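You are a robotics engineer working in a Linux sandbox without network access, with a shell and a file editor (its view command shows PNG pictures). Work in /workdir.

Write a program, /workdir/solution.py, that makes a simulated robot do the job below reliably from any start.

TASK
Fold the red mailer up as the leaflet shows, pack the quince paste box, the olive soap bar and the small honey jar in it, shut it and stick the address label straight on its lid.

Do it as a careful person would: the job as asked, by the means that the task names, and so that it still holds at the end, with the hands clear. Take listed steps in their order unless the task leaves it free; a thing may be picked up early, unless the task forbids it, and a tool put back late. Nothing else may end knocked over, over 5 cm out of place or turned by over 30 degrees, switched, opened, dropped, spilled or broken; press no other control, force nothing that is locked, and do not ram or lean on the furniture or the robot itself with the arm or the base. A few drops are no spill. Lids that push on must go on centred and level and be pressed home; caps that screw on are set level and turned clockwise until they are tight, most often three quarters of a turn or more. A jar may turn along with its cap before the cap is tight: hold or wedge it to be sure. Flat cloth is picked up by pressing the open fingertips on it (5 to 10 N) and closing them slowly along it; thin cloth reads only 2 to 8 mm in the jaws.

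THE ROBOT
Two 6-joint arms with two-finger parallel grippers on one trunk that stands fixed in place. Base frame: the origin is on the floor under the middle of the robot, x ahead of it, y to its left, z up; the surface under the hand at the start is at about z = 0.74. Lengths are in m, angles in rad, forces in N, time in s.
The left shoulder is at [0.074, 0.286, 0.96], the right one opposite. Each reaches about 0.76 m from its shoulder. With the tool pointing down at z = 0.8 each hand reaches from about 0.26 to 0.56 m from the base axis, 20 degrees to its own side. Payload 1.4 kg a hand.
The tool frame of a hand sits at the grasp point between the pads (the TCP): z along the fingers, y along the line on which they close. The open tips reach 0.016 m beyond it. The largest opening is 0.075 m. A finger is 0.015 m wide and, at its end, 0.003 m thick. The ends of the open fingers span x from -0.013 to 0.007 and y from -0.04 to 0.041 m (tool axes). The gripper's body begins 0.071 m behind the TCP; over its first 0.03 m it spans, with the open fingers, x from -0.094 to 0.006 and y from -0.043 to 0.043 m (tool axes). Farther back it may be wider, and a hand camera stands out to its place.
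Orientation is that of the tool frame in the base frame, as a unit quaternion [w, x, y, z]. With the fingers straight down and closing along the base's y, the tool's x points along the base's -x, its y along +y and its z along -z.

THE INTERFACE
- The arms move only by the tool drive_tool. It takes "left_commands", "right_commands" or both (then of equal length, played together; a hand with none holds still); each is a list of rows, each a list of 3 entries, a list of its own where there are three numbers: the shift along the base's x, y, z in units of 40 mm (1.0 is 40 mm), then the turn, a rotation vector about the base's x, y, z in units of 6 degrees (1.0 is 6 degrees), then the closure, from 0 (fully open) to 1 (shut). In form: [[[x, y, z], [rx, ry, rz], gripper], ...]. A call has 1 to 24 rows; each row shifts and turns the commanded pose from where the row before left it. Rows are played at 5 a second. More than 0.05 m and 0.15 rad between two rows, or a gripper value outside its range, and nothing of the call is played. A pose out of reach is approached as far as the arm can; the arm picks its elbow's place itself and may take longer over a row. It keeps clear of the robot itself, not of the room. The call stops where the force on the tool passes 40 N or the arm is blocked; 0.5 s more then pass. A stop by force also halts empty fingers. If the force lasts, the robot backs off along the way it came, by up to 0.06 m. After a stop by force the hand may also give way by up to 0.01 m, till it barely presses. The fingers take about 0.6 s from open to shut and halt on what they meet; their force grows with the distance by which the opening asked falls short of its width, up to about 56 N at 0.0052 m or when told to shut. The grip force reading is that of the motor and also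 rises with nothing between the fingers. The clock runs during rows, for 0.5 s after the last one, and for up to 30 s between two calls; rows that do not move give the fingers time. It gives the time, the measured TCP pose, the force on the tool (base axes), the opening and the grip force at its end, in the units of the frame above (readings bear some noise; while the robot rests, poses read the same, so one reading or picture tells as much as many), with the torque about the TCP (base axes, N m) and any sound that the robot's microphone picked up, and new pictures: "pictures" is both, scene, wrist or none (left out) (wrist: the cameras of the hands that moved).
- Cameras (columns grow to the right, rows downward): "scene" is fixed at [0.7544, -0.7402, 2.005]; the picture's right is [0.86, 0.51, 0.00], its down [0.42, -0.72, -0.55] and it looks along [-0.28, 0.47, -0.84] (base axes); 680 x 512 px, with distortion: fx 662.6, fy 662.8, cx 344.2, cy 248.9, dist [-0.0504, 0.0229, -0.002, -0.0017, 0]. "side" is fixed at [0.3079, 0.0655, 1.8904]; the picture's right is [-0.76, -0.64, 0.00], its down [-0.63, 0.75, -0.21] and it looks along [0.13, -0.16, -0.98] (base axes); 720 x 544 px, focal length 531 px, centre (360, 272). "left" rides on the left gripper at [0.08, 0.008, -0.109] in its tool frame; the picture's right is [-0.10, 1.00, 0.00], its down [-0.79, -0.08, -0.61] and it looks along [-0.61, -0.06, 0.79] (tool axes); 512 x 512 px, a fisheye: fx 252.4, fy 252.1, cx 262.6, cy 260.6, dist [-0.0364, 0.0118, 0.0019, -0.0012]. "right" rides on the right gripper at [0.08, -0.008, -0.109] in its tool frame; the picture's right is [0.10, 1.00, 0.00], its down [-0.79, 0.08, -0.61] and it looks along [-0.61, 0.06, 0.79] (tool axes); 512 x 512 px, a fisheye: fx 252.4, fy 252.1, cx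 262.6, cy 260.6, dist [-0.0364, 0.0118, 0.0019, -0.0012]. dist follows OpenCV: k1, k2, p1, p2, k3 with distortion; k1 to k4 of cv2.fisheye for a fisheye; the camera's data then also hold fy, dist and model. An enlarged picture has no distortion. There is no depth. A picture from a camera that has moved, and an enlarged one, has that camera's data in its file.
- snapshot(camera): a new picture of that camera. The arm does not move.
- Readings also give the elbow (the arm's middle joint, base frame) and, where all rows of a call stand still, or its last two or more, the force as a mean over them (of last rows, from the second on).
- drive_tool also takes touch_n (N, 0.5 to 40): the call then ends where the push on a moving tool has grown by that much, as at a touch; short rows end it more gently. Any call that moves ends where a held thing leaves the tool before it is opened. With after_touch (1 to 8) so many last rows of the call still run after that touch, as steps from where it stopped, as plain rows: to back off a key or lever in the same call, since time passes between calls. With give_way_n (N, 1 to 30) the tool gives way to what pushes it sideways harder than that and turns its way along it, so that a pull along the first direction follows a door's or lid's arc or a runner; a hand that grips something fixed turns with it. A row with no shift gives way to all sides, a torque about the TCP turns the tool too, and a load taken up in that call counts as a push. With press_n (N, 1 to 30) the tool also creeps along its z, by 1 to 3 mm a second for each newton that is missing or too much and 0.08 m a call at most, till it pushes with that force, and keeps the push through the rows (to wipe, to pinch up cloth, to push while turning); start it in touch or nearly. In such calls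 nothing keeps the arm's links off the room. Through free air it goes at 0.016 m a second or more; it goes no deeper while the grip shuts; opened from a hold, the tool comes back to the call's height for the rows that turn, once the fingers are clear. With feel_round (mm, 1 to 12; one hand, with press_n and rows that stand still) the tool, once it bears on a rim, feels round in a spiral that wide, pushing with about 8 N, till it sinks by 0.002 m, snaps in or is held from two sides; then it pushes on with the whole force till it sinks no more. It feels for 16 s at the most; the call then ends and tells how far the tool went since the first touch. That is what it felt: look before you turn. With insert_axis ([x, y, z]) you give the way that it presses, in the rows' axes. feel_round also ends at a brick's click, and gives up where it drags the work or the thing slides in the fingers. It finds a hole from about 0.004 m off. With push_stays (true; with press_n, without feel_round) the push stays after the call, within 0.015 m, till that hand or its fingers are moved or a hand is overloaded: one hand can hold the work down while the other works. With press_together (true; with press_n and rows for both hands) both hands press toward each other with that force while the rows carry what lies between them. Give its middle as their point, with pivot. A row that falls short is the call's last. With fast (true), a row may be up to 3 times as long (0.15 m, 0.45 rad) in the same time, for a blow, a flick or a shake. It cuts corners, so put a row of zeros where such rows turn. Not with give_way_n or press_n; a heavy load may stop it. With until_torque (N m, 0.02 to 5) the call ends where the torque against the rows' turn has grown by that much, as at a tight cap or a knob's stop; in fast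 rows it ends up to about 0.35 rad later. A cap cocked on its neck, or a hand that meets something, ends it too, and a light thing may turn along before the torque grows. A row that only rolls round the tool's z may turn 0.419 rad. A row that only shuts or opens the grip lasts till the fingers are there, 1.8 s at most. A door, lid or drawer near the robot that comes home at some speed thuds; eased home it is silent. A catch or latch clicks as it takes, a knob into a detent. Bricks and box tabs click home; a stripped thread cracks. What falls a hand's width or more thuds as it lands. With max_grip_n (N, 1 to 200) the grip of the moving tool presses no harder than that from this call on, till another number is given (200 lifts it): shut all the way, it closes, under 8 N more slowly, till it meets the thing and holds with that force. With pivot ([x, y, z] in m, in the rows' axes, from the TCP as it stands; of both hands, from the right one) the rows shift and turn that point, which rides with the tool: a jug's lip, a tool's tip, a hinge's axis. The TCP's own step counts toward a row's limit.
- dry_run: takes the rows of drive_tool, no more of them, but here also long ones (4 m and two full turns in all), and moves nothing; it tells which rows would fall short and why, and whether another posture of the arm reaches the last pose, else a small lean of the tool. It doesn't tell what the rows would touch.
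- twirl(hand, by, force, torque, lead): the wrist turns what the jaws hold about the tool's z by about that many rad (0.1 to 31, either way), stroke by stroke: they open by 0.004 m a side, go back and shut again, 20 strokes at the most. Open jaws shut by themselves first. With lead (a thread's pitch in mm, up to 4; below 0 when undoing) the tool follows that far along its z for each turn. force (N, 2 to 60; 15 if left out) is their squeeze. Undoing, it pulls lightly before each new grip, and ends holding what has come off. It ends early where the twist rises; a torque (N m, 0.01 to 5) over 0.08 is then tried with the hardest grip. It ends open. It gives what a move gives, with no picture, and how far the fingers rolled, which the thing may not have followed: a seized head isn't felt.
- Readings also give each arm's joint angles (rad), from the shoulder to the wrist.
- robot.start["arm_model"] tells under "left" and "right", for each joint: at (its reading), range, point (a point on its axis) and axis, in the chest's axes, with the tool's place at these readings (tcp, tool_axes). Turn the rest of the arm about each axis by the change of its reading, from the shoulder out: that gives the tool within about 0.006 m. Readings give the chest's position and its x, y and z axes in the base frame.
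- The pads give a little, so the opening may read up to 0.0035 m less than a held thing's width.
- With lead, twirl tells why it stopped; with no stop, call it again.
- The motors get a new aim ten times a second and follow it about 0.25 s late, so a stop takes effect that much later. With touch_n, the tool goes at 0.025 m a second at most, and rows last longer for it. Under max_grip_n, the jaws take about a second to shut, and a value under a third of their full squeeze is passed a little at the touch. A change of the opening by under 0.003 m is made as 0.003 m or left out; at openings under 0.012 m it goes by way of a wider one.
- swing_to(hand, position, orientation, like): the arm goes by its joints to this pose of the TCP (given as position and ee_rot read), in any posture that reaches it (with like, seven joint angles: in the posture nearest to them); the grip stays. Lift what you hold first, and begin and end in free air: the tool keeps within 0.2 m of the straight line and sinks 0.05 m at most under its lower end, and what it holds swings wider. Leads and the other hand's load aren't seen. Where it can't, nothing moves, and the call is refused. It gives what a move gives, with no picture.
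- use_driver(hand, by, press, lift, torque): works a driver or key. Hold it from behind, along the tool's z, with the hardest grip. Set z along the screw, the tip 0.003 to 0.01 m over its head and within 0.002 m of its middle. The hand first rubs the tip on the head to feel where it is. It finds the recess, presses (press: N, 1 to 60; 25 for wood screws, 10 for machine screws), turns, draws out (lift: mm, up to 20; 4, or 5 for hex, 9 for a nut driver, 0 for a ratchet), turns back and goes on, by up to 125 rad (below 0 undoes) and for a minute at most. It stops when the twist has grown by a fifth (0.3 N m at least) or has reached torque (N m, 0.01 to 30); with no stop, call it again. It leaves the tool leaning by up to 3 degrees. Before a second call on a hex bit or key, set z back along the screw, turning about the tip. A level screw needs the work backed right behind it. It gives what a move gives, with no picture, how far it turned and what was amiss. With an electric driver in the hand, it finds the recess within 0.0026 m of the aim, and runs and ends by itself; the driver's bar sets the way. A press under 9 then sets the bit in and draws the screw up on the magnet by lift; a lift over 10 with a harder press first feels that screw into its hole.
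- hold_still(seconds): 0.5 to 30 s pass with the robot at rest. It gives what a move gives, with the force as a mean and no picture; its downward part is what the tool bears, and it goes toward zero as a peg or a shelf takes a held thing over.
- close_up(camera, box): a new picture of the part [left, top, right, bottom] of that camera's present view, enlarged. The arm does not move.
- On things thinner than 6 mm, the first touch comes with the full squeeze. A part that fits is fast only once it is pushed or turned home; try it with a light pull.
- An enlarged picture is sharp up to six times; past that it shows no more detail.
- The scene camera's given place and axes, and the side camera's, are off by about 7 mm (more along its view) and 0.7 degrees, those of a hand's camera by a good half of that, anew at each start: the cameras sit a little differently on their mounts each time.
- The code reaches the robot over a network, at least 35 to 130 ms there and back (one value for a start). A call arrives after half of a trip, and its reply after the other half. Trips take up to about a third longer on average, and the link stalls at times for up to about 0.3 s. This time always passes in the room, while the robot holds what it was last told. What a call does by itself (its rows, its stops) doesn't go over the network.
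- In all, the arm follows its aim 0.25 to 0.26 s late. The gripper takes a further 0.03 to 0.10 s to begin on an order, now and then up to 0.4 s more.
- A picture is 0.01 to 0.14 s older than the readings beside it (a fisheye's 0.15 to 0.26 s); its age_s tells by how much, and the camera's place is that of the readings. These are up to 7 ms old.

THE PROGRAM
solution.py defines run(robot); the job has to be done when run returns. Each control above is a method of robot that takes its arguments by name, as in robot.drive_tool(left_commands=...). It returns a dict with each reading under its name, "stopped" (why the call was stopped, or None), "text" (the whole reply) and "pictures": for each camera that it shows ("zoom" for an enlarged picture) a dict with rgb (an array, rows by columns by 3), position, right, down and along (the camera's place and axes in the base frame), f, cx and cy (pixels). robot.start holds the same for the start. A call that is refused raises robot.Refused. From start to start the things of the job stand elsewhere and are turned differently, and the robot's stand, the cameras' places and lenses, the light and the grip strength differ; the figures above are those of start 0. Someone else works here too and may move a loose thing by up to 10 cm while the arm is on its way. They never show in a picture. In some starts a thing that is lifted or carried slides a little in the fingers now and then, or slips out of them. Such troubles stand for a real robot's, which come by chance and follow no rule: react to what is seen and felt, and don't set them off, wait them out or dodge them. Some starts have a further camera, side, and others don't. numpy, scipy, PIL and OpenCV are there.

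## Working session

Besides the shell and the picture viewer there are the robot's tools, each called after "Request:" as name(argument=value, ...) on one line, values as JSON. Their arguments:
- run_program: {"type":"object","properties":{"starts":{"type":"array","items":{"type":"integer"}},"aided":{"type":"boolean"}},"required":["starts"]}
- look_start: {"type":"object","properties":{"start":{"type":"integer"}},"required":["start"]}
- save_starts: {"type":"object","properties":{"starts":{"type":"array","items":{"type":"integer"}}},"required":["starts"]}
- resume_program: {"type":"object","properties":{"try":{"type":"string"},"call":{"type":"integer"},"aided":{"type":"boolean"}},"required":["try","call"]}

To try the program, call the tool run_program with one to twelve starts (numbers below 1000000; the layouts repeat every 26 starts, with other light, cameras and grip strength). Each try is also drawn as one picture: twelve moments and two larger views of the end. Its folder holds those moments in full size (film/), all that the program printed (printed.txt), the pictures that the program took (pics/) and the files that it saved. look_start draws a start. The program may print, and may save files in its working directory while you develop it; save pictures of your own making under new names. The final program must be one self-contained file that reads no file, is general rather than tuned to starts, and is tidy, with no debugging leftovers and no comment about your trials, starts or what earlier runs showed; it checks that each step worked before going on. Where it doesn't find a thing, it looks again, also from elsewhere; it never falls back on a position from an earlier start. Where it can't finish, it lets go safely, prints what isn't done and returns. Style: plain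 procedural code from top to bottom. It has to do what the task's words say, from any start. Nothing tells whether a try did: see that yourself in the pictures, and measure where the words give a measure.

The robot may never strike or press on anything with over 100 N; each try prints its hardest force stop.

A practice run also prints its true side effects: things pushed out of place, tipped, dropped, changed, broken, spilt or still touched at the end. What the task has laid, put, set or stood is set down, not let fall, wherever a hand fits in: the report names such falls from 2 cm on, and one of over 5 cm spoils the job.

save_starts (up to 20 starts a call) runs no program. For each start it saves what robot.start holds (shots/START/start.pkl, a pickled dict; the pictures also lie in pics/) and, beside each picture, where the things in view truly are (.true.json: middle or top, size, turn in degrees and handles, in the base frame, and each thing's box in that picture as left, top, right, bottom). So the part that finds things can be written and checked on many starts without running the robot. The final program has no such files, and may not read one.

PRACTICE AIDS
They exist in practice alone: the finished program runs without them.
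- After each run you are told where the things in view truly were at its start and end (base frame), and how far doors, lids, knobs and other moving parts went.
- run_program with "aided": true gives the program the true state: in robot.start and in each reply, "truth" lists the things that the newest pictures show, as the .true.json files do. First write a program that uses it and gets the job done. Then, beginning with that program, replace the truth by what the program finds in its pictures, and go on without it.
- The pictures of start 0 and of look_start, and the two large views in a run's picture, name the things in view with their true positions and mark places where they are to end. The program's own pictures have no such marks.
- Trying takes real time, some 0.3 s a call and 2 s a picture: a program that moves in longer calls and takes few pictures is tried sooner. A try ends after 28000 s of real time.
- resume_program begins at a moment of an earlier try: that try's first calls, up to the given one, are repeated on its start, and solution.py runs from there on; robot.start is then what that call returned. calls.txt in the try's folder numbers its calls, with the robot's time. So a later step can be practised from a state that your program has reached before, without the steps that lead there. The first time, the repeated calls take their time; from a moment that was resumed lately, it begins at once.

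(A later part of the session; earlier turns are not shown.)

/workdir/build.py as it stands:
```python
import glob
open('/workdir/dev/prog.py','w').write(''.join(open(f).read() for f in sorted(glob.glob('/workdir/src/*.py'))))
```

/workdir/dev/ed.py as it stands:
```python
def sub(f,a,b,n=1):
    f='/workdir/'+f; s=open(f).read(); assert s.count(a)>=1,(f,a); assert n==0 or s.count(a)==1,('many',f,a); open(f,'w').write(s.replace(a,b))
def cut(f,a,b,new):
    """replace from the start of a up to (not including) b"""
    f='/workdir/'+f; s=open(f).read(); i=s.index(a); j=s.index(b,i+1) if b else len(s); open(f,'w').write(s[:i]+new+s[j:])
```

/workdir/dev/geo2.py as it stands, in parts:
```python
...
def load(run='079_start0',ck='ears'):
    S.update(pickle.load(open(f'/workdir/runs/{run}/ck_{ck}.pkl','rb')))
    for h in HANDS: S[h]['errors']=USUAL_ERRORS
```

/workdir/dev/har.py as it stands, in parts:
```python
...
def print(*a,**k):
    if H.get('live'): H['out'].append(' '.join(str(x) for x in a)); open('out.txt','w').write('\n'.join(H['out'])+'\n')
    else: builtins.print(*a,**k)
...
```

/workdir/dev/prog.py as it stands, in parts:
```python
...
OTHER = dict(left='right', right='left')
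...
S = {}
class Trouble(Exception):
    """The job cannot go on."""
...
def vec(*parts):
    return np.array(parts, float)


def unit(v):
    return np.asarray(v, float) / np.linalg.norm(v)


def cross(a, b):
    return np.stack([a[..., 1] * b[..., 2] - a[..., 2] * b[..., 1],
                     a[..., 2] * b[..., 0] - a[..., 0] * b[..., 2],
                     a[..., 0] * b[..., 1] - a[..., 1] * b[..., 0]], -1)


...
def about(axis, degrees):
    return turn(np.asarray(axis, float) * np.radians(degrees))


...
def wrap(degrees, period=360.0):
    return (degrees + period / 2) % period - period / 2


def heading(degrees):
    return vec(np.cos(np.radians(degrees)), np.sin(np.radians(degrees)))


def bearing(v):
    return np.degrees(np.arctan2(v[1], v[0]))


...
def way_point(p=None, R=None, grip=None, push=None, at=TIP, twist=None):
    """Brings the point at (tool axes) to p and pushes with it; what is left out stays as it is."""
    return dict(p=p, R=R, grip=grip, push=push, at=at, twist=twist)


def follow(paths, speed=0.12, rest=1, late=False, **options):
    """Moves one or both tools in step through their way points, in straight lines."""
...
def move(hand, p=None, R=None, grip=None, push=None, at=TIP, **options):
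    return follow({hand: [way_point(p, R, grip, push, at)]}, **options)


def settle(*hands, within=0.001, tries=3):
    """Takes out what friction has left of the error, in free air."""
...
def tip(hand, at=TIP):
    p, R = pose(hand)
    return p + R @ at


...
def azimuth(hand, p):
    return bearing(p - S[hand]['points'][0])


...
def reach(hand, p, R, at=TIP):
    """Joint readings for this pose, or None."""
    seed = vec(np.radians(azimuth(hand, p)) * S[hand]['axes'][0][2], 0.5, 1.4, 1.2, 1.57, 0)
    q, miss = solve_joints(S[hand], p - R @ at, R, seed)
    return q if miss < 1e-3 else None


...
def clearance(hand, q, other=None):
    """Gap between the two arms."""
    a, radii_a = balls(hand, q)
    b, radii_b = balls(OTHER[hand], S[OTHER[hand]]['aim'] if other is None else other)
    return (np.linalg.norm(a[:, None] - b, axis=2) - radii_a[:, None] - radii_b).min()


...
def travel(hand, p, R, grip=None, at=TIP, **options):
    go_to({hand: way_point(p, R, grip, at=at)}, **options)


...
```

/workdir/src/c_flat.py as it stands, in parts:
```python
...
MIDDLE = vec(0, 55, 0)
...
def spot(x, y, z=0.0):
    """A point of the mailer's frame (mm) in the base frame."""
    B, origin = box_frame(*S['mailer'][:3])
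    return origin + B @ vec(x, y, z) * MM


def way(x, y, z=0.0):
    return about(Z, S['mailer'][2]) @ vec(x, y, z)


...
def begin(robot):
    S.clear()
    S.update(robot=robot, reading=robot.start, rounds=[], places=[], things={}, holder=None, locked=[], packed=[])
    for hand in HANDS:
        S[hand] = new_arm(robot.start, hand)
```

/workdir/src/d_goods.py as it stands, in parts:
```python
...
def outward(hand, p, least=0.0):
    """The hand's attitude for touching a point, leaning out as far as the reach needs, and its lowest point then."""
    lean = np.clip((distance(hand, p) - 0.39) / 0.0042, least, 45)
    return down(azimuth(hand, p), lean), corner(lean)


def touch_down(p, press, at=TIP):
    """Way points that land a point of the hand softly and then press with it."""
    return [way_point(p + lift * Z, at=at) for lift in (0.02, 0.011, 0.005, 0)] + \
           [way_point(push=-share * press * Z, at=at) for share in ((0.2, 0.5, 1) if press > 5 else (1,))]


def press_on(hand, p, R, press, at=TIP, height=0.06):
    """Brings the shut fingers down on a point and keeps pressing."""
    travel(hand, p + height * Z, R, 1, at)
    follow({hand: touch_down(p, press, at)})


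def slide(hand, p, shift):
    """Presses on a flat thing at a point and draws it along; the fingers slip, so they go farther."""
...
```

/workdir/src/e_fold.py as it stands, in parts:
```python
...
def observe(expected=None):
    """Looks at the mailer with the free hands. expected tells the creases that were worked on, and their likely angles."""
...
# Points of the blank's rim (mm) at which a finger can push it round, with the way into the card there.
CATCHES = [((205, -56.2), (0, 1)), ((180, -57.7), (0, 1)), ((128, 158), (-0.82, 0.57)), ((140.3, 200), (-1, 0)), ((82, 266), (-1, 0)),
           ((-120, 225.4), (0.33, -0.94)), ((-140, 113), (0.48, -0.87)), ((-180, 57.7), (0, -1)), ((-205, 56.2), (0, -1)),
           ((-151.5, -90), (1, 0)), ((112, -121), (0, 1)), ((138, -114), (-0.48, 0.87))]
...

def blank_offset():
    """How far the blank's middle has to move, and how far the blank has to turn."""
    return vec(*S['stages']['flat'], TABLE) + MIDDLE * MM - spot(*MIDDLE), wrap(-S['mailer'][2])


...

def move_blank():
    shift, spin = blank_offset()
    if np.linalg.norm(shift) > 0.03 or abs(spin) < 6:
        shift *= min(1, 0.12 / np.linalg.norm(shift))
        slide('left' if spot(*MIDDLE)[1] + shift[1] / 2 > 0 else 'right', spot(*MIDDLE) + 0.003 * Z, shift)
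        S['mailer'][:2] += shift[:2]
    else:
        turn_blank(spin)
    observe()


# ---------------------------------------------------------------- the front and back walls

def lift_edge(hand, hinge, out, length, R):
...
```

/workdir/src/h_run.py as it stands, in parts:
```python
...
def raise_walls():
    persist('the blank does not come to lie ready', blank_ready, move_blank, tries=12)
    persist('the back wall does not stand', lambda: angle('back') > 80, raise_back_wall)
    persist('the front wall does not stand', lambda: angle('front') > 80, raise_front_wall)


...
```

Request:
run_program(starts=[0,2,9,12,16], aided=true)

```text
start 0: the program ran to its end; ended at 439 s after 223 calls; force stops 0; side effects: none; picture: runs/080_start0/film.png
truly, at the start (base frame, m): red mailer middle [0.453, -0.154, 0.741], turned 24.0 degrees; quince paste box middle [0.344, 0.191, 0.749], turned 38.0 degrees; red mailer inside top [0.452, -0.15, 0.743], turned 24.0 degrees; olive soap bar middle [0.383, 0.371, 0.749], turned -172.0 degrees; small honey jar middle [0.367, -0.42, 0.759], turned -92.0 degrees; address label middle [0.514, -0.346, 0.815], turned -90.0 degrees; red mailer left lid wing middle [0.278, -0.028, 0.741], turned to 0.0 degrees (shut 90.0, open 0.0); red mailer tuck flap middle [0.344, 0.096, 0.741], turned to -0.0 degrees (shut 90.0, open 0.0); red mailer lid middle [0.379, 0.015, 0.741], turned to -0.0 degrees (shut 90.0, open 0.0); red mailer left wall top middle [0.302, -0.22, 0.741], turned to 0.0 degrees (shut 90.0, open 0.0); red mailer left inner wall middle [0.271, -0.233, 0.741], turned to -0.0 degrees (shut 90.0, open 0.0); red mailer left back ear middle [0.304, -0.119, 0.741], turned to 0.0 degrees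 (shut 90.0, open 0.0); red mailer left outer wall middle [0.334, -0.206, 0.741], turned to -0.0 degrees (shut 90.0, open 0.0); red mailer back wall middle [0.416, -0.068, 0.741], turned to -0.0 degrees (shut 90.0, open 0.0); red mailer right lid wing middle [0.48, 0.061, 0.741], turned to 0.0 degrees (shut 90.0, open 0.0); red mailer left front ear middle [0.378, -0.287, 0.741], turned to -0.0 degrees (shut 90.0, open 0.0)
truly, at the end (base frame, m): red mailer middle [0.416, 0.0, 0.741], turned 9.0 degrees; quince paste box middle [0.343, 0.455, 0.749], turned -1.0 degrees; red mailer inside top [0.415, 0.004, 0.743], turned 9.0 degrees; olive soap bar middle [0.448, 0.395, 0.749], turned -180.0 degrees; small honey jar middle [0.367, -0.42, 0.759], turned -92.0 degrees; address label middle [0.514, -0.346, 0.815], turned -90.0 degrees; red mailer tuck flap middle [0.374, 0.269, 0.742], turned to 0.0 degrees (shut 90.0, open 0.0); red mailer lid middle [0.387, 0.183, 0.741], turned to -0.0 degrees (shut 90.0, open 0.0); red mailer left lid wing middle [0.278, 0.166, 0.742], turned to 0.0 degrees (shut 90.0, open 0.0); red mailer right lid wing middle [0.496, 0.201, 0.742], turned to 0.1 degrees (shut 90.0, open 0.0); red mailer left front ear middle [0.309, -0.109, 0.742], turned to 0.3 degrees (shut 90.0, open 0.0); label feeder middle [0.555, -0.346, 0.777], turned -90.0 degrees; red mailer back wall middle [0.401, 0.092, 0.742], turned to 0.0 degrees (shut 90.0, open 0.0); red mailer left back ear middle [0.281, 0.072, 0.742], turned to 0.1 degrees (shut 90.0, open 0.0); red mailer front wall middle [0.43, -0.091, 0.742], turned to 0.0 degrees (shut 90.0, open 0.0); red mailer right back ear middle [0.523, 0.11, 0.742], turned to 0.0 degrees (shut 90.0, open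 0.0)
truly, parts that move: red mailer left lid wing turns from 90 (shut) to 0 (open) degrees: 0 at the start, 0 to 0 on the way, 0 at the end; red mailer tuck flap turns from 90 (shut) to 0 (open) degrees: -0 at the start, -0 to -0 on the way, 0 at the end; red mailer lid turns from 90 (shut) to 0 (open) degrees: -0 at the start, -0 to -0 on the way, -0 at the end; red mailer left wall top turns from 90 (shut) to 0 (open) degrees: 0 at the start, 0 to 0 on the way, -0 at the end; red mailer left inner wall turns from 90 (shut) to 0 (open) degrees: -0 at the start, -0 to -0 on the way, 0 at the end; red mailer left back ear turns from 90 (shut) to 0 (open) degrees: 0 at the start, 0 to 0.1 on the way, 0.1 at the end; red mailer left outer wall turns from 90 (shut) to 0 (open) degrees: -0 at the start, -0 to -0 on the way, 0 at the end; red mailer back wall turns from 90 (shut) to 0 (open) degrees: -0 at the start, -0 to -0 on the way, 0 at the end
Trouble('the blank does not come to lie ready')

start 2: the program ran to its end; ended at 470 s after 227 calls; force stops 0; side effects: none; picture: runs/080_start2/film.png
truly, at the start (base frame, m): red mailer middle [0.468, -0.072, 0.741], turned 74.0 degrees; quince paste box middle [0.353, 0.354, 0.749], turned -93.0 degrees; red mailer inside top [0.464, -0.07, 0.743], turned 74.0 degrees; olive soap bar middle [0.607, 0.265, 0.749], turned -76.0 degrees; small honey jar middle [0.28, -0.373, 0.759], turned -166.0 degrees; address label middle [0.626, -0.261, 0.815], turned -108.0 degrees; red mailer left lid wing middle [0.259, -0.125, 0.741], turned to 0.0 degrees (shut 90.0, open 0.0); red mailer left back ear middle [0.345, -0.163, 0.741], turned to 0.0 degrees (shut 90.0, open 0.0); red mailer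 back wall middle [0.379, -0.045, 0.741], turned to -0.0 degrees (shut 90.0, open 0.0); red mailer lid middle [0.291, -0.019, 0.741], turned to -0.0 degrees (shut 90.0, open 0.0); red mailer left outer wall middle [0.431, -0.196, 0.741], turned to 0.0 degrees (shut 90.0, open 0.0); red mailer left wall top middle [0.421, -0.23, 0.741], turned to 0.0 degrees (shut 90.0, open 0.0); red mailer left inner wall middle [0.411, -0.263, 0.741], turned to 0.0 degrees (shut 90.0, open 0.0); red mailer tuck flap middle [0.207, 0.006, 0.741], turned to -0.0 degrees (shut 90.0, open 0.0); red mailer right lid wing middle [0.321, 0.087, 0.741], turned to 0.0 degrees (shut 90.0, open 0.0); red mailer left front ear middle [0.521, -0.215, 0.741], turned to -0.0 degrees (shut 90.0, open 0.0)
truly, at the end (base frame, m): red mailer middle [0.405, 0.005, 0.741], turned 10.0 degrees; quince paste box middle [0.353, 0.415, 0.749], turned -1.0 degrees; red mailer inside top [0.404, 0.009, 0.743], turned 10.0 degrees; olive soap bar middle [0.578, 0.375, 0.749], turned -1.0 degrees; small honey jar middle [0.28, -0.373, 0.759], turned -166.0 degrees; address label middle [0.626, -0.261, 0.815], turned -108.0 degrees; red mailer tuck flap middle [0.358, 0.273, 0.742], turned to 0.0 degrees (shut 90.0, open 0.0); red mailer lid middle [0.373, 0.186, 0.741], turned to 0.0 degrees (shut 90.0, open 0.0); red mailer left lid wing middle [0.264, 0.168, 0.742], turned to 0.0 degrees (shut 90.0, open 0.0); red mailer right lid wing middle [0.482, 0.206, 0.742], turned to 0.2 degrees (shut 90.0, open 0.0); red mailer left front ear middle [0.3, -0.107, 0.742], turned to 0.2 degrees (shut 90.0, open 0.0); red mailer back wall middle [0.389, 0.097, 0.741], turned to -0.0 degrees (shut 90.0, open 0.0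); red mailer front wall middle [0.421, -0.087, 0.742], turned to 0.0 degrees (shut 90.0, open 0.0); red mailer left back ear middle [0.269, 0.074, 0.742], turned to 0.1 degrees (shut 90.0, open 0.0); red mailer right back ear middle [0.51, 0.116, 0.742], turned to 0.0 degrees (shut 90.0, open 0.0); red mailer left outer wall middle [0.277, -0.018, 0.742], turned to 0.0 degrees (shut 90.0, open 0.0)
truly, parts that move: red mailer left lid wing turns from 90 (shut) to 0 (open) degrees: 0 at the start, 0 to 0 on the way, 0 at the end; red mailer left back ear turns from 90 (shut) to 0 (open) degrees: 0 at the start, 0 to 0.1 on the way, 0.1 at the end; red mailer back wall turns from 90 (shut) to 0 (open) degrees: -0 at the start, -0 to -0 on the way, -0 at the end; red mailer lid turns from 90 (shut) to 0 (open) degrees: -0 at the start, -0 to -0 on the way, 0 at the end; red mailer left outer wall turns from 90 (shut) to 0 (open) degrees: 0 at the start, 0 to 0.6 on the way, 0 at the end; red mailer left wall top turns from 90 (shut) to 0 (open) degrees: 0 at the start, 0 to 0 on the way, -0 at the end; red mailer left inner wall turns from 90 (shut) to 0 (open) degrees: 0 at the start, 0 to 0 on the way, 0 at the end; red mailer tuck flap turns from 90 (shut) to 0 (open) degrees: -0 at the start, -0 to -0 on the way, 0 at the end
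Trouble('the blank does not come to lie ready')

start 9: the program ran to its end; ended at 462 s after 223 calls; force stops 0; side effects: none; picture: runs/080_start9/film.png
truly, at the start (base frame, m): red mailer middle [0.554, -0.001, 0.741], turned 65.0 degrees; quince paste box middle [0.501, 0.35, 0.749], turned 169.0 degrees; red mailer inside top [0.55, 0.0, 0.743], turned 65.0 degrees; olive soap bar middle [0.68, 0.29, 0.749], turned 136.0 degrees; small honey jar middle [0.423, -0.263, 0.759], turned 22.0 degrees; address label middle [0.667, -0.373, 0.815], turned -55.0 degrees; red mailer left lid wing middle [0.339, -0.021, 0.741], turned to 0.0 degrees (shut 90.0, open 0.0); red mailer left back ear middle [0.418, -0.072, 0.741], turned to 0.0 degrees (shut 90.0, open 0.0); red mailer left inner wall middle [0.468, -0.181, 0.741], turned to 0.0 degrees (shut 90.0, open 0.0); red mailer left wall top middle [0.483, -0.15, 0.741], turned to 0.0 degrees (shut 90.0, open 0.0); red mailer left outer wall middle [0.498, -0.119, 0.741], turned to 0.0 degrees (shut 90.0, open 0.0); red mailer lid middle [0.387, 0.078, 0.741], turned to -0.0 degrees (shut 90.0, open 0.0); red mailer back wall middle [0.469, 0.039, 0.741], turned to -0.0 degrees (shut 90.0, open 0.0); red mailer tuck flap middle [0.308, 0.116, 0.741], turned to -0.0 degrees (shut 90.0, open 0.0); red mailer left front ear middle [0.584, -0.151, 0.741], turned to -0.0 degrees (shut 90.0, open 0.0); red mailer right lid wing middle [0.434, 0.178, 0.741], turned to 0.0 degrees (shut 90.0, open 0.0)
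truly, at the end (base frame, m): red mailer middle [0.439, 0.011, 0.741], turned 25.0 degrees; quince paste box middle [0.508, 0.42, 0.749], turned -180.0 degrees; red mailer inside top [0.437, 0.014, 0.743], turned 25.0 degrees; olive soap bar middle [0.68, 0.29, 0.749], turned 136.0 degrees; small honey jar middle [0.382, -0.299, 0.759], turned 17.0 degrees; address label middle [0.667, -0.373, 0.815], turned -55.0 degrees; red mailer tuck flap middle [0.323, 0.257, 0.742], turned to 0.0 degrees (shut 90.0, open 0.0); red mailer lid middle [0.36, 0.178, 0.741], turned to -0.0 degrees (shut 90.0, open 0.0); red mailer right lid wing middle [0.46, 0.225, 0.742], turned to 1.4 degrees (shut 90.0, open 0.0); red mailer left front ear middle [0.366, -0.124, 0.742], turned to 0.0 degrees (shut 90.0, open 0.0); red mailer left lid wing middle [0.26, 0.132, 0.742], turned to 0.0 degrees (shut 90.0, open 0.0); red mailer back wall middle [0.399, 0.095, 0.742], turned to 0.0 degrees (shut 90.0, open 0.0); red mailer right back ear middle [0.511, 0.145, 0.742], turned to 0.0 degrees (shut 90.0, open 0.0); red mailer left inner wall middle [0.258, -0.074, 0.742], turned to 0.0 degrees (shut 90.0, open 0.0); red mailer left wall top middle [0.289, -0.059, 0.742], turned to -0.0 degrees (shut 90.0, open 0.0); red mailer left outer wall middle [0.321, -0.044, 0.742], turned to 0.0 degrees (shut 90.0, open 0.0)
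truly, parts that move: red mailer left lid wing turns from 90 (shut) to 0 (open) degrees: 0 at the start, 0 to 0 on the way, 0 at the end; red mailer left back ear turns from 90 (shut) to 0 (open) degrees: 0 at the start, 0 to 0.1 on the way, 0.1 at the end; red mailer left inner wall turns from 90 (shut) to 0 (open) degrees: 0 at the start, 0 to 0 on the way, 0 at the end; red mailer left wall top turns from 90 (shut) to 0 (open) degrees: 0 at the start, 0 to 0 on the way, -0 at the end; red mailer left outer wall turns from 90 (shut) to 0 (open) degrees: 0 at the start, 0 to 0.1 on the way, 0 at the end; red mailer lid turns from 90 (shut) to 0 (open) degrees: -0 at the start, -0 to -0 on the way, -0 at the end; red mailer back wall turns from 90 (shut) to 0 (open) degrees: -0 at the start, -0 to -0 on the way, 0 at the end; red mailer tuck flap turns from 90 (shut) to 0 (open) degrees: -0 at the start, -0 to -0 on the way, 0 at the end
Trouble('the blank does not come to lie ready')

start 12: the program ran to its end; ended at 624 s after 279 calls; force stops 9, the hardest at 43 N; side effects: none; picture: runs/080_start12/film.png
truly, at the start (base frame, m): red mailer middle [0.482, -0.04, 0.741], turned 130.0 degrees; quince paste box middle [0.461, 0.26, 0.749], turned 135.0 degrees; red mailer inside top [0.479, -0.042, 0.743], turned 130.0 degrees; olive soap bar middle [0.297, 0.283, 0.749], turned 57.0 degrees; small honey jar middle [0.417, -0.441, 0.759], turned -49.0 degrees; address label middle [0.523, -0.316, 0.815], turned -128.0 degrees; red mailer lid middle [0.341, -0.159, 0.741], turned to -0.0 degrees (shut 90.0, open 0.0); red mailer tuck flap middle [0.274, -0.216, 0.741], turned to -0.0 degrees (shut 90.0, open 0.0); red mailer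 right lid wing middle [0.269, -0.075, 0.741], turned to 0.0 degrees (shut 90.0, open 0.0); red mailer right inner wall middle [0.353, 0.112, 0.741], turned to 0.0 degrees (shut 90.0, open 0.0); red mailer back wall middle [0.411, -0.1, 0.741], turned to -0.0 degrees (shut 90.0, open 0.0); red mailer right wall top middle [0.375, 0.086, 0.741], turned to 0.0 degrees (shut 90.0, open 0.0); red mailer right back ear middle [0.333, -0.006, 0.741], turned to 0.0 degrees (shut 90.0, open 0.0); red mailer right outer wall middle [0.398, 0.059, 0.741], turned to 0.0 degrees (shut 90.0, open 0.0); red mailer left lid wing middle [0.412, -0.244, 0.741], turned to 0.0 degrees (shut 90.0, open 0.0); red mailer left back ear middle [0.491, -0.192, 0.741], turned to 0.0 degrees (shut 90.0, open 0.0)
truly, at the end (base frame, m): red mailer middle [0.474, 0.084, 0.742], turned 104.0 degrees; quince paste box middle [0.47, 0.436, 0.749], turned 180.0 degrees; red mailer inside top [0.47, 0.083, 0.743], turned 104.0 degrees; olive soap bar middle [0.322, 0.395, 0.749], turned 0.0 degrees; small honey jar middle [0.417, -0.441, 0.759], turned -49.0 degrees; address label middle [0.523, -0.316, 0.815], turned -128.0 degrees; red mailer right inner wall middle [0.425, 0.277, 0.742], turned to 0.0 degrees (shut 90.0, open 0.0); red mailer right wall top middle [0.433, 0.244, 0.742], turned to -0.0 degrees (shut 90.0, open 0.0); red mailer right back ear middle [0.355, 0.18, 0.742], turned to 0.0 degrees (shut 90.0, open 0.0); red mailer right outer wall middle [0.442, 0.21, 0.742], turned to 0.0 degrees (shut 90.0, open 0.0); red mailer right lid wing middle [0.267, 0.145, 0.742], turned to 0.0 degrees (shut 90.0, open 0.0); label feeder middle [0.555, -0.341, 0.777], turned -128.0 degrees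; red mailer right front ear middle [0.533, 0.226, 0.742], turned to 0.0 degrees (shut 90.0, open 0.0); red mailer left lid wing middle [0.322, -0.069, 0.742], turned to 0.2 degrees (shut 90.0, open 0.0); red mailer back wall middle [0.384, 0.061, 0.742], turned to -0.0 degrees (shut 90.0, open 0.0); red mailer left back ear middle [0.416, -0.057, 0.742], turned to 0.1 degrees (shut 90.0, open 0.0)
truly, parts that move: red mailer lid turns from 90 (shut) to 0 (open) degrees: -0 at the start, -0 to -0 on the way, -0 at the end; red mailer tuck flap turns from 90 (shut) to 0 (open) degrees: -0 at the start, -0 to -0 on the way, 0 at the end; red mailer right lid wing turns from 90 (shut) to 0 (open) degrees: 0 at the start, 0 to 0 on the way, 0 at the end; red mailer right inner wall turns from 90 (shut) to 0 (open) degrees: 0 at the start, 0 to 0 on the way, 0 at the end; red mailer back wall turns from 90 (shut) to 0 (open) degrees: -0 at the start, -0 to -0 on the way, -0 at the end; red mailer right wall top turns from 90 (shut) to 0 (open) degrees: 0 at the start, 0 to 0 on the way, -0 at the end; red mailer right back ear turns from 90 (shut) to 0 (open) degrees: 0 at the start, 0 to 0 on the way, 0 at the end; red mailer right outer wall turns from 90 (shut) to 0 (open) degrees: 0 at the start, 0 to 0 on the way, 0 at the end
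Trouble('the blank does not come to lie ready')

start 16: the program ran to its end; ended at 630 s after 284 calls; force stops 9, the hardest at 44 N; side effects: none; picture: runs/080_start16/film.png
truly, at the start (base frame, m): red mailer middle [0.391, -0.014, 0.741], turned 126.0 degrees; quince paste box middle [0.28, 0.32, 0.749], turned 17.0 degrees; red mailer inside top [0.388, -0.017, 0.743], turned 126.0 degrees; olive soap bar middle [0.461, 0.299, 0.749], turned 142.0 degrees; small honey jar middle [0.593, -0.346, 0.759], turned -55.0 degrees; address label middle [0.352, -0.498, 0.815], turned -105.0 degrees; red mailer right back ear middle [0.245, 0.032, 0.741], turned to 0.0 degrees (shut 90.0, open 0.0); red mailer right outer wall middle [0.315, 0.092, 0.741], turned to 0.0 degrees (shut 90.0, open 0.0); red mailer right wall top middle [0.295, 0.12, 0.741], turned to 0.0 degrees (shut 90.0, open 0.0); red mailer right inner wall middle [0.275, 0.148, 0.741], turned to 0.0 degrees (shut 90.0, open 0.0); label feeder middle [0.391, -0.508, 0.777], turned -105.0 degrees; red mailer right lid wing middle [0.176, -0.032, 0.741], turned to 0.0 degrees (shut 90.0, open 0.0); red mailer back wall middle [0.315, -0.068, 0.741], turned to -0.0 degrees (shut 90.0, open 0.0); red mailer right front ear middle [0.394, 0.139, 0.741], turned to -0.0 degrees (shut 90.0, open 0.0); red mailer lid middle [0.241, -0.121, 0.741], turned to -0.0 degrees (shut 90.0, open 0.0); red mailer front wall middle [0.466, 0.04, 0.741], turned to 0.0 degrees (shut 90.0, open 0.0)
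truly, at the end (base frame, m): red mailer middle [0.461, 0.077, 0.742], turned 107.0 degrees; quince paste box middle [0.363, 0.417, 0.749], turned 0.0 degrees; red mailer inside top [0.458, 0.076, 0.743], turned 107.0 degrees; olive soap bar middle [0.484, 0.396, 0.749], turned 179.0 degrees; small honey jar middle [0.593, -0.346, 0.759], turned -55.0 degrees; address label middle [0.352, -0.498, 0.815], turned -105.0 degrees; red mailer right inner wall middle [0.403, 0.267, 0.742], turned to 0.0 degrees (shut 90.0, open 0.0); red mailer right wall top middle [0.413, 0.234, 0.742], turned to -0.0 degrees (shut 90.0, open 0.0); red mailer right back ear middle [0.338, 0.167, 0.742], turned to 0.0 degrees (shut 90.0, open 0.0); red mailer right outer wall middle [0.423, 0.201, 0.742], turned to 0.0 degrees (shut 90.0, open 0.0); red mailer right lid wing middle [0.252, 0.128, 0.742], turned to 0.0 degrees (shut 90.0, open 0.0); label feeder middle [0.391, -0.508, 0.777], turned -105.0 degrees; red mailer right front ear middle [0.513, 0.221, 0.742], turned to 0.0 degrees (shut 90.0, open 0.0); red mailer left lid wing middle [0.316, -0.083, 0.742], turned to 0.4 degrees (shut 90.0, open 0.0); red mailer left back ear middle [0.41, -0.067, 0.742], turned to 0.0 degrees (shut 90.0, open 0.0); red mailer back wall middle [0.372, 0.049, 0.742], turned to -0.0 degrees (shut 90.0, open 0.0)
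truly, parts that move: red mailer right back ear turns from 90 (shut) to 0 (open) degrees: 0 at the start, 0 to 0 on the way, 0 at the end; red mailer right outer wall turns from 90 (shut) to 0 (open) degrees: 0 at the start, 0 to 0 on the way, 0 at the end; red mailer right wall top turns from 90 (shut) to 0 (open) degrees: 0 at the start, 0 to 0 on the way, -0 at the end; red mailer right inner wall turns from 90 (shut) to 0 (open) degrees: 0 at the start, 0 to 0 on the way, 0 at the end; red mailer right lid wing turns from 90 (shut) to 0 (open) degrees: 0 at the start, 0 to 0 on the way, 0 at the end; red mailer back wall turns from 90 (shut) to 0 (open) degrees: -0 at the start, -0 to -0 on the way, -0 at the end; red mailer right front ear turns from 90 (shut) to 0 (open) degrees: -0 at the start, -0 to -0 on the way, 0 at the end; red mailer lid turns from 90 (shut) to 0 (open) degrees: -0 at the start, -0 to -0 on the way, 0 at the end
Trouble('the blank does not come to lie ready')
```

```bash
cd /workdir; for s in 9 12; do grep -v found runs/080_start$s/out.txt | cut -c1-170 | sed -n '5,19p'; done; python3 dev/lg.py 080_start9 131 148 box; python3 dev/lg.py 080_start12 124 132 box
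```

```text
114 move_blank n450 0.97 e(0 -0 0.2)  [487 23 64] 
122 move_blank n452 0.96 e(0 -0 0.5)  [468 30 64] 
132 move_blank n430 0.98 e(0 1 0.5)  [439 23 33] 
142 move_blank n442 0.97 e(-0 -1 0.4)  [439 16 29] 
152 move_blank n441 0.96 e(-1 -0 0.1)  [438 11 26] 
162 move_blank n440 0.97 e(0 0 0.1)  [438 11 26] 
172 move_blank n436 0.96 e(0 -1 0.7)  [438 11 25] 
182 move_blank n440 0.96 e(0 0 0.5)  [438 10 25] 
192 move_blank n439 0.96 e(0 -0 0.5)  [438 10 25] 
202 move_blank n436 0.96 e(0 -1 0.5)  [438 11 25] 
212 move_blank n439 0.96 e(0 -0 0.4)  [438 10 25] 
222 move_blank n440 0.96 e(-1 -1 0.5)  [439 11 25] 
raise_walls:1765>persist:1177 Trouble('the blank does not come to lie ready')
== ck z call 223 t=461.5 real=480
116 move_blank n447 0.99 e(1 0 -0.2)  [478 26 129] 
124 move_blank n447 0.98 e(0 0 -0.7)  [457 86 129] 
134 move_blank n455 0.98 e(0 0 0.1)  [473 81 104] 
  !! call 140 turn_blank:1219 row 16 (left hand): the force on the tool passed its limit at 40 [[0.8, -1.0, 4.3], [0.1, -0.3, 1.6]]
  back_off raise_walls
150 raise_walls n454 0.98 e(-0 0 0.1)  [473 81 104] 
  !! call 156 turn_blank:1219 row 15 (left hand): the force on the tool passed its limit at 40 [[-3.2, 0.9, 3.3], [-0.1, -1.2, 1.3]]
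  back_off raise_walls
166 raise_walls n455 0.98 e(0 -0 0.1)  [473 82 104] 
  !! call 172 turn_blank:1219 row 15 (left hand): the force on the tool passed its limit at 40 [[1.0, -1.0, 2.6], [0.0, -0.7, 4.4]]
  back_off raise_walls
182 raise_walls n460 0.98 e(-0 0 0.1)  [473 82 104] 
  !! call 188 turn_blank:1219 row 15 (left hand): the force on the tool passed its limit at 42 [[1.6, -1.0, 4.2], [-0.7, -1.1, 2.3]]
  back_off raise_walls
198 raise_walls n461 0.97 e(0 1 0.1)  [473 82 104] 
133 stow box=439 23 33
134 press_on r(3 63 67)e(-4 3 -0)w0 
135 press_on r(1 62 6)e(-6 1 -1)w0 
136 turn_blank l(124 260 57)e(-6 4 -2)w0 
137 turn_blank l(126 257 1)e(-3 1 1)w0 
138 turn_blank l(136 218 2)e(-53 63 -0)w0 r(1 65 6)e(-5 -1 -1)w0 box=439 17 30
139 turn_blank l(195 151 74)e(5 -4 4)w0 r(8 67 73)e(2 1 -3)w0 box=439 16 29
140 observe 
143 stow 
144 press_on r(-3 60 63)e(-9 0 -4)w0 
145 press_on r(-0 63 6)e(-5 3 -1)w0 
146 turn_blank l(127 257 57)e(-2 2 -3)w0 
147 turn_blank l(128 255 1)e(-0 0 2)w0 
148 turn_blank l(135 218 2)e(-47 53 -1)w0 r(-0 65 5)e(-6 1 -2)w0 box=438 11 26
125 stow box=457 86 129
126 press_on l(-1 61 62)e(7 7 -6)w0 
127 press_on l(-5 60 7)e(3 5 -0)w0 
128 turn_blank r(-165 199 58)e(3 -1 -2)w0 
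129 turn_blank r(-165 199 2)e(3 -2 2)w0 
130 turn_blank l(-21 64 8)e(-0 3 0)w0 r(-137 200 5)e(-10 -31 4)w0 box=472 83 107
131 turn_blank l(-29 58 79)e(-7 -2 3)w0 r(-138 225 71)e(-1 -3 0)w0 box=473 81 104
132 observe 
```

```bash
cd /workdir; python3 - <<'E'
import sys; sys.path.insert(0,'dev')
from ed import *
f='src/e_fold.py'
cut(f,"CATCHES = ","def blank_offset",'''CATCHES = [((205, -56.2), (0, 1)), ((180, -57.7), (0, 1)), ((128, 158), (-0.82, 0.57)), ((140.3, 195), (-1, 0)), ((82, 266), (-1, 0)),
           ((-180, 57.7), (0, -1)), ((-205, 56.2), (0, -1)), ((-151.5, -88), (1, 0)), ((112, -121), (0, 1))]


def stroke(hand, point, inward, spin):
    """As much of the way of a finger that pushes the blank round its middle as the arm can go, and its worth.

    The finger scrapes the table, where it would dig in if it went away from its arm."""
    pivot, path, worth = spot(*MIDDLE), [], 0
    holder = reach(OTHER[hand], pivot, *outward(OTHER[hand], pivot, 30))
    ahead = np.sign(spin) * cross(Z, point - pivot)
    for degrees in np.linspace(0, spin, int(abs(spin) / 7) + 2) if (point - 0.02 * inward)[0] > 0.345 else ():
        p, onward = pivot + about(Z, degrees) @ (point - 0.004 * inward - pivot), about(Z, degrees) @ unit(ahead)
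        R, at = outward(hand, p)
        q, drawn = reach(hand, p, R, at), -onward[:2] @ heading(azimuth(hand, p))
        if p[0] < 0.27 or q is None or holder is None or clearance(hand, q, holder) < 0.025 or drawn < -0.3:
            break
        path.append(way_point(p, R, 1, (4 + 3 * drawn) * onward - (4 + 2 * drawn) * Z, at))
        worth += (ahead @ inward) * (1 + 0.8 * R[2, 0]) * (degrees != 0)
    return worth, hand, path, inward


def turn_blank(spin, pinned):
    """One hand pushes the blank's rim round; the other pins its middle, or it drifts."""
    pivot, mirror = spot(*MIDDLE), vec(np.sign(spin), 1, 1)
    worth, hand, path, inward = max((stroke(hand, spot(*vec(*point, 0) * mirror), way(*vec(*inward, 0) * mirror), spin)
                                     for hand in HANDS for point, inward in CATCHES), key=lambda option: option[0])
    if not worth:
        raise Trouble('the blank cannot be turned')
    R, at = outward(OTHER[hand], pivot, 30)
    if pinned:
        press_on(OTHER[hand], pivot + 0.003 * Z, R, 2, at)
    press_on(hand, path[0]['p'] - 0.024 * inward, path[0]['R'], 3, path[0]['at'])
    follow({hand: path}, speed=0.08)
    follow({hand: [way_point(tip(hand) + 0.01 * Z, push=0 * Z), way_point(tip(hand) + 0.07 * Z)]}, rest=0)
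    if pinned:
        follow({OTHER[hand]: [way_point(push=0 * Z, at=at), way_point(pivot + 0.07 * Z, at=at)]}, rest=0)
    S['mailer'][2] += 0.85 * wrap(bearing(path[-1]['p'] - pivot) - bearing(path[0]['p'] - pivot))
    S['mailer'][:2] += (pivot - spot(*MIDDLE))[:2]


''')
cut(f,"def move_blank","# ---------------------------------------------------------------- the front and back",'''def move_blank():
    shift, spin = blank_offset()
    if np.linalg.norm(shift) > 0.03 or abs(spin) < 6:
        shift *= min(1, 0.12 / np.linalg.norm(shift))
        slide('left' if spot(*MIDDLE)[1] + shift[1] / 2 > 0 else 'right', spot(*MIDDLE) + 0.003 * Z, shift)
        S['mailer'][:2] += shift[:2]
    else:
        stuck, S['spin'] = abs(spin - S['spin']) < min(8, abs(spin) / 2), spin
        turn_blank(np.clip(spin, *(-15, 15) if stuck else (-70, 70)), not stuck)
    observe()


''')
sub('src/c_flat.py',"packed=[])","packed=[], spin=0.0)")
sub('src/d_goods.py','''    travel(hand, p + height * Z, R, 1, at)
    follow({hand: touch_down(p, press, at)})''','''    travel(hand, p + height * Z, R, 1, at)
    move(hand, p + 0.02 * Z, at=at)
    settle(hand, within=0.002)
    follow({hand: touch_down(p, press, at)[1:]})''')
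sub('src/h_run.py',"tries=12","tries=16")
E
python3 build.py; cat > dev/o2.py <<'E'
from geo2 import *
load('079_start2','clear')
for mid in (0.4,0.055),(0.425,0.055),(0.38,0.075),(0.4,0.11):
  print(mid)
  for yaw in [175,150,140,130,120,110,100,80,50,30,20,12,7,-7,-12,-20,-30,-45,-60,-70,-80,-100,-120,-140,-160,-175]:
    S['mailer'][:3]=0,0,yaw; S['mailer'][:2]=vec(*mid)-spot(*MIDDLE)[:2]
    spin=np.clip(-yaw,-70,70); s=f'{yaw}:'; o=[]
    for hand in HANDS:
        pivot,mirror=spot(*MIDDLE),vec(np.sign(spin),1,1)
        for i,(point,inward) in enumerate(CATCHES):
            w,_,p,_=stroke(hand,spot(*vec(*point,0)*mirror),way(*vec(*inward,0)*mirror),spin)
            if w: o.append((w,f'{hand[0]}{i} {wrap(bearing(p[-1]["p"]-pivot)-bearing(p[0]["p"]-pivot)):.0f} L{np.degrees(np.arcsin(-p[0]["R"][2,0])):.0f}'))
    print(s+''.join(t for _,t in sorted(o)[::-1][:1]),end='; ')
  print()
E
cd dev; python3 o2.py
```

```text
(0.4, 0.055)
175:r4 -51 L9; 150:r0 -70 L45; 140:r0 -70 L45; 130:r0 -70 L45; 120:r0 -70 L45; 110:r0 -70 L40; 100:r0 -70 L31; 80:r0 -51 L12; 50:r8 -50 L10; 30:r8 -30 L-0; 20:r8 -20 L-0; 12:r7 -12 L45; 7:r7 -7 L41; -7:l4 7 L15; -12:l4 12 L19; -20:l4 20 L26; -30:l4 30 L33; -45:l4 45 L43; -60:l4 60 L45; -70:l6 19 L-0; -80:l6 25 L-0; -100:l6 45 L-0; -120:l6 70 L15; -140:l6 70 L30; -160:l6 70 L41; -175:l7 70 L24; 
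(0.425, 0.055)
175:r4 -57 L15; 150:r3 -57 L14; 140:r0 -70 L45; 130:r0 -70 L45; 120:r0 -70 L45; 110:r0 -70 L45; 100:r0 -70 L36; 80:r0 -57 L17; 50:r1 -38 L-0; 30:r8 -30 L-0; 20:r8 -20 L-0; 12:r8 -12 L-0; 7:r7 -7 L45; -7:l4 7 L21; -12:l4 12 L25; -20:l4 20 L32; -30:l4 30 L39; -45:l4 45 L45; -60:; -70:l6 25 L-0; -80:l6 38 L-0; -100:l6 57 L4; -120:l6 70 L21; -140:l6 70 L35; -160:l6 70 L45; -175:l7 70 L30; 
(0.38, 0.075)
175:r4 -45 L7; 150:r0 -70 L45; 140:r0 -70 L45; 130:r0 -70 L45; 120:r0 -70 L45; 110:r0 -70 L37; 100:r0 -64 L28; 80:r0 -45 L9; 50:r8 -44 L8; 30:r8 -24 L-0; 20:r7 -20 L45; 12:r7 -12 L43; 7:r7 -7 L39; -7:l4 7 L10; -12:l4 12 L14; -20:l4 20 L21; -30:l4 30 L28; -45:l4 45 L37; -60:; -70:; -80:l6 19 L-0; -100:l6 38 L-0; -120:l6 64 L10; -140:l6 70 L24; -160:l6 70 L35; -175:l7 70 L18; 
(0.4, 0.11)
175:r4 -51 L14; 150:r3 -51 L14; 140:r0 -70 L45; 130:r0 -70 L45; 120:r0 -70 L45; 110:r0 -70 L45; 100:r0 -70 L36; 80:r0 -51 L16; 50:r8 -50 L16; 30:r8 -30 L-0; 20:r8 -20 L-0; 12:r7 -12 L45; 7:r7 -7 L45; -7:l4 7 L15; -12:l4 12 L19; -20:l4 20 L25; -30:l4 30 L32; -45:l4 45 L40; -60:l4 60 L45; -70:l6 19 L-0; -80:l6 25 L-0; -100:l6 45 L-0; -120:l6 70 L14; -140:l6 70 L27; -160:l6 70 L38; -175:l7 70 L22; 
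```

```bash
cd /workdir; python3 - <<'E'
import sys; sys.path.insert(0,'dev')
from ed import *
f='src/e_fold.py'
sub(f,"def stroke(hand, point, inward, spin):","def stroke(hand, point, inward, spin, pinned):")
sub(f,"q is None or holder is None or clearance(hand, q, holder) < 0.025 or drawn < -0.3:","q is None or drawn < -0.3 or pinned and (holder is None or clearance(hand, q, holder) < 0.025):")
cut(f,"    pivot, mirror = spot(*MIDDLE), vec(np.sign(spin), 1, 1)\n    worth","    R, at = outward(OTHER[hand], pivot, 30)\n    if pinned",
'''    pivot, mirror = spot(*MIDDLE), vec(np.sign(spin), 1, 1)
    spin = np.sign(spin) * min(abs(spin), 70 if pinned else 18)
    worth, hand, path, inward = max((stroke(hand, spot(*vec(*point, 0) * mirror), way(*vec(*inward, 0) * mirror), spin, pinned)
                                     for hand in HANDS for point, inward in CATCHES), key=lambda option: option[0])
    if not worth:
        if pinned:
            return turn_blank(spin, False)
        raise Trouble('the blank cannot be turned')
''')
sub(f,"turn_blank(np.clip(spin, *(-15, 15) if stuck else (-70, 70)), not stuck)","turn_blank(spin, not stuck)")
E
python3 build.py; cd dev; sed -i 's/mirror),spin)/mirror),np.clip(spin,-18,18),False)/; s/\[175,150.*-175\]/[-55,-60,-65,-70,-75]/' o2.py; python3 o2.py
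```

```text
(0.4, 0.055)
-55:l4 18 L45; -60:l4 18 L45; -65:l4 18 L45; -70:l6 18 L-0; -75:l6 18 L-0; 
(0.425, 0.055)
-55:l4 18 L45; -60:l5 18 L-0; -65:l6 18 L-0; -70:l6 18 L-0; -75:l6 18 L-0; 
(0.38, 0.075)
-55:l4 18 L43; -60:l4 18 L45; -65:l4 18 L45; -70:l4 18 L45; -75:l6 18 L-0; 
(0.4, 0.11)
-55:l4 18 L45; -60:l4 18 L45; -65:l4 18 L45; -70:l6 18 L-0; -75:l6 18 L-0; 
```

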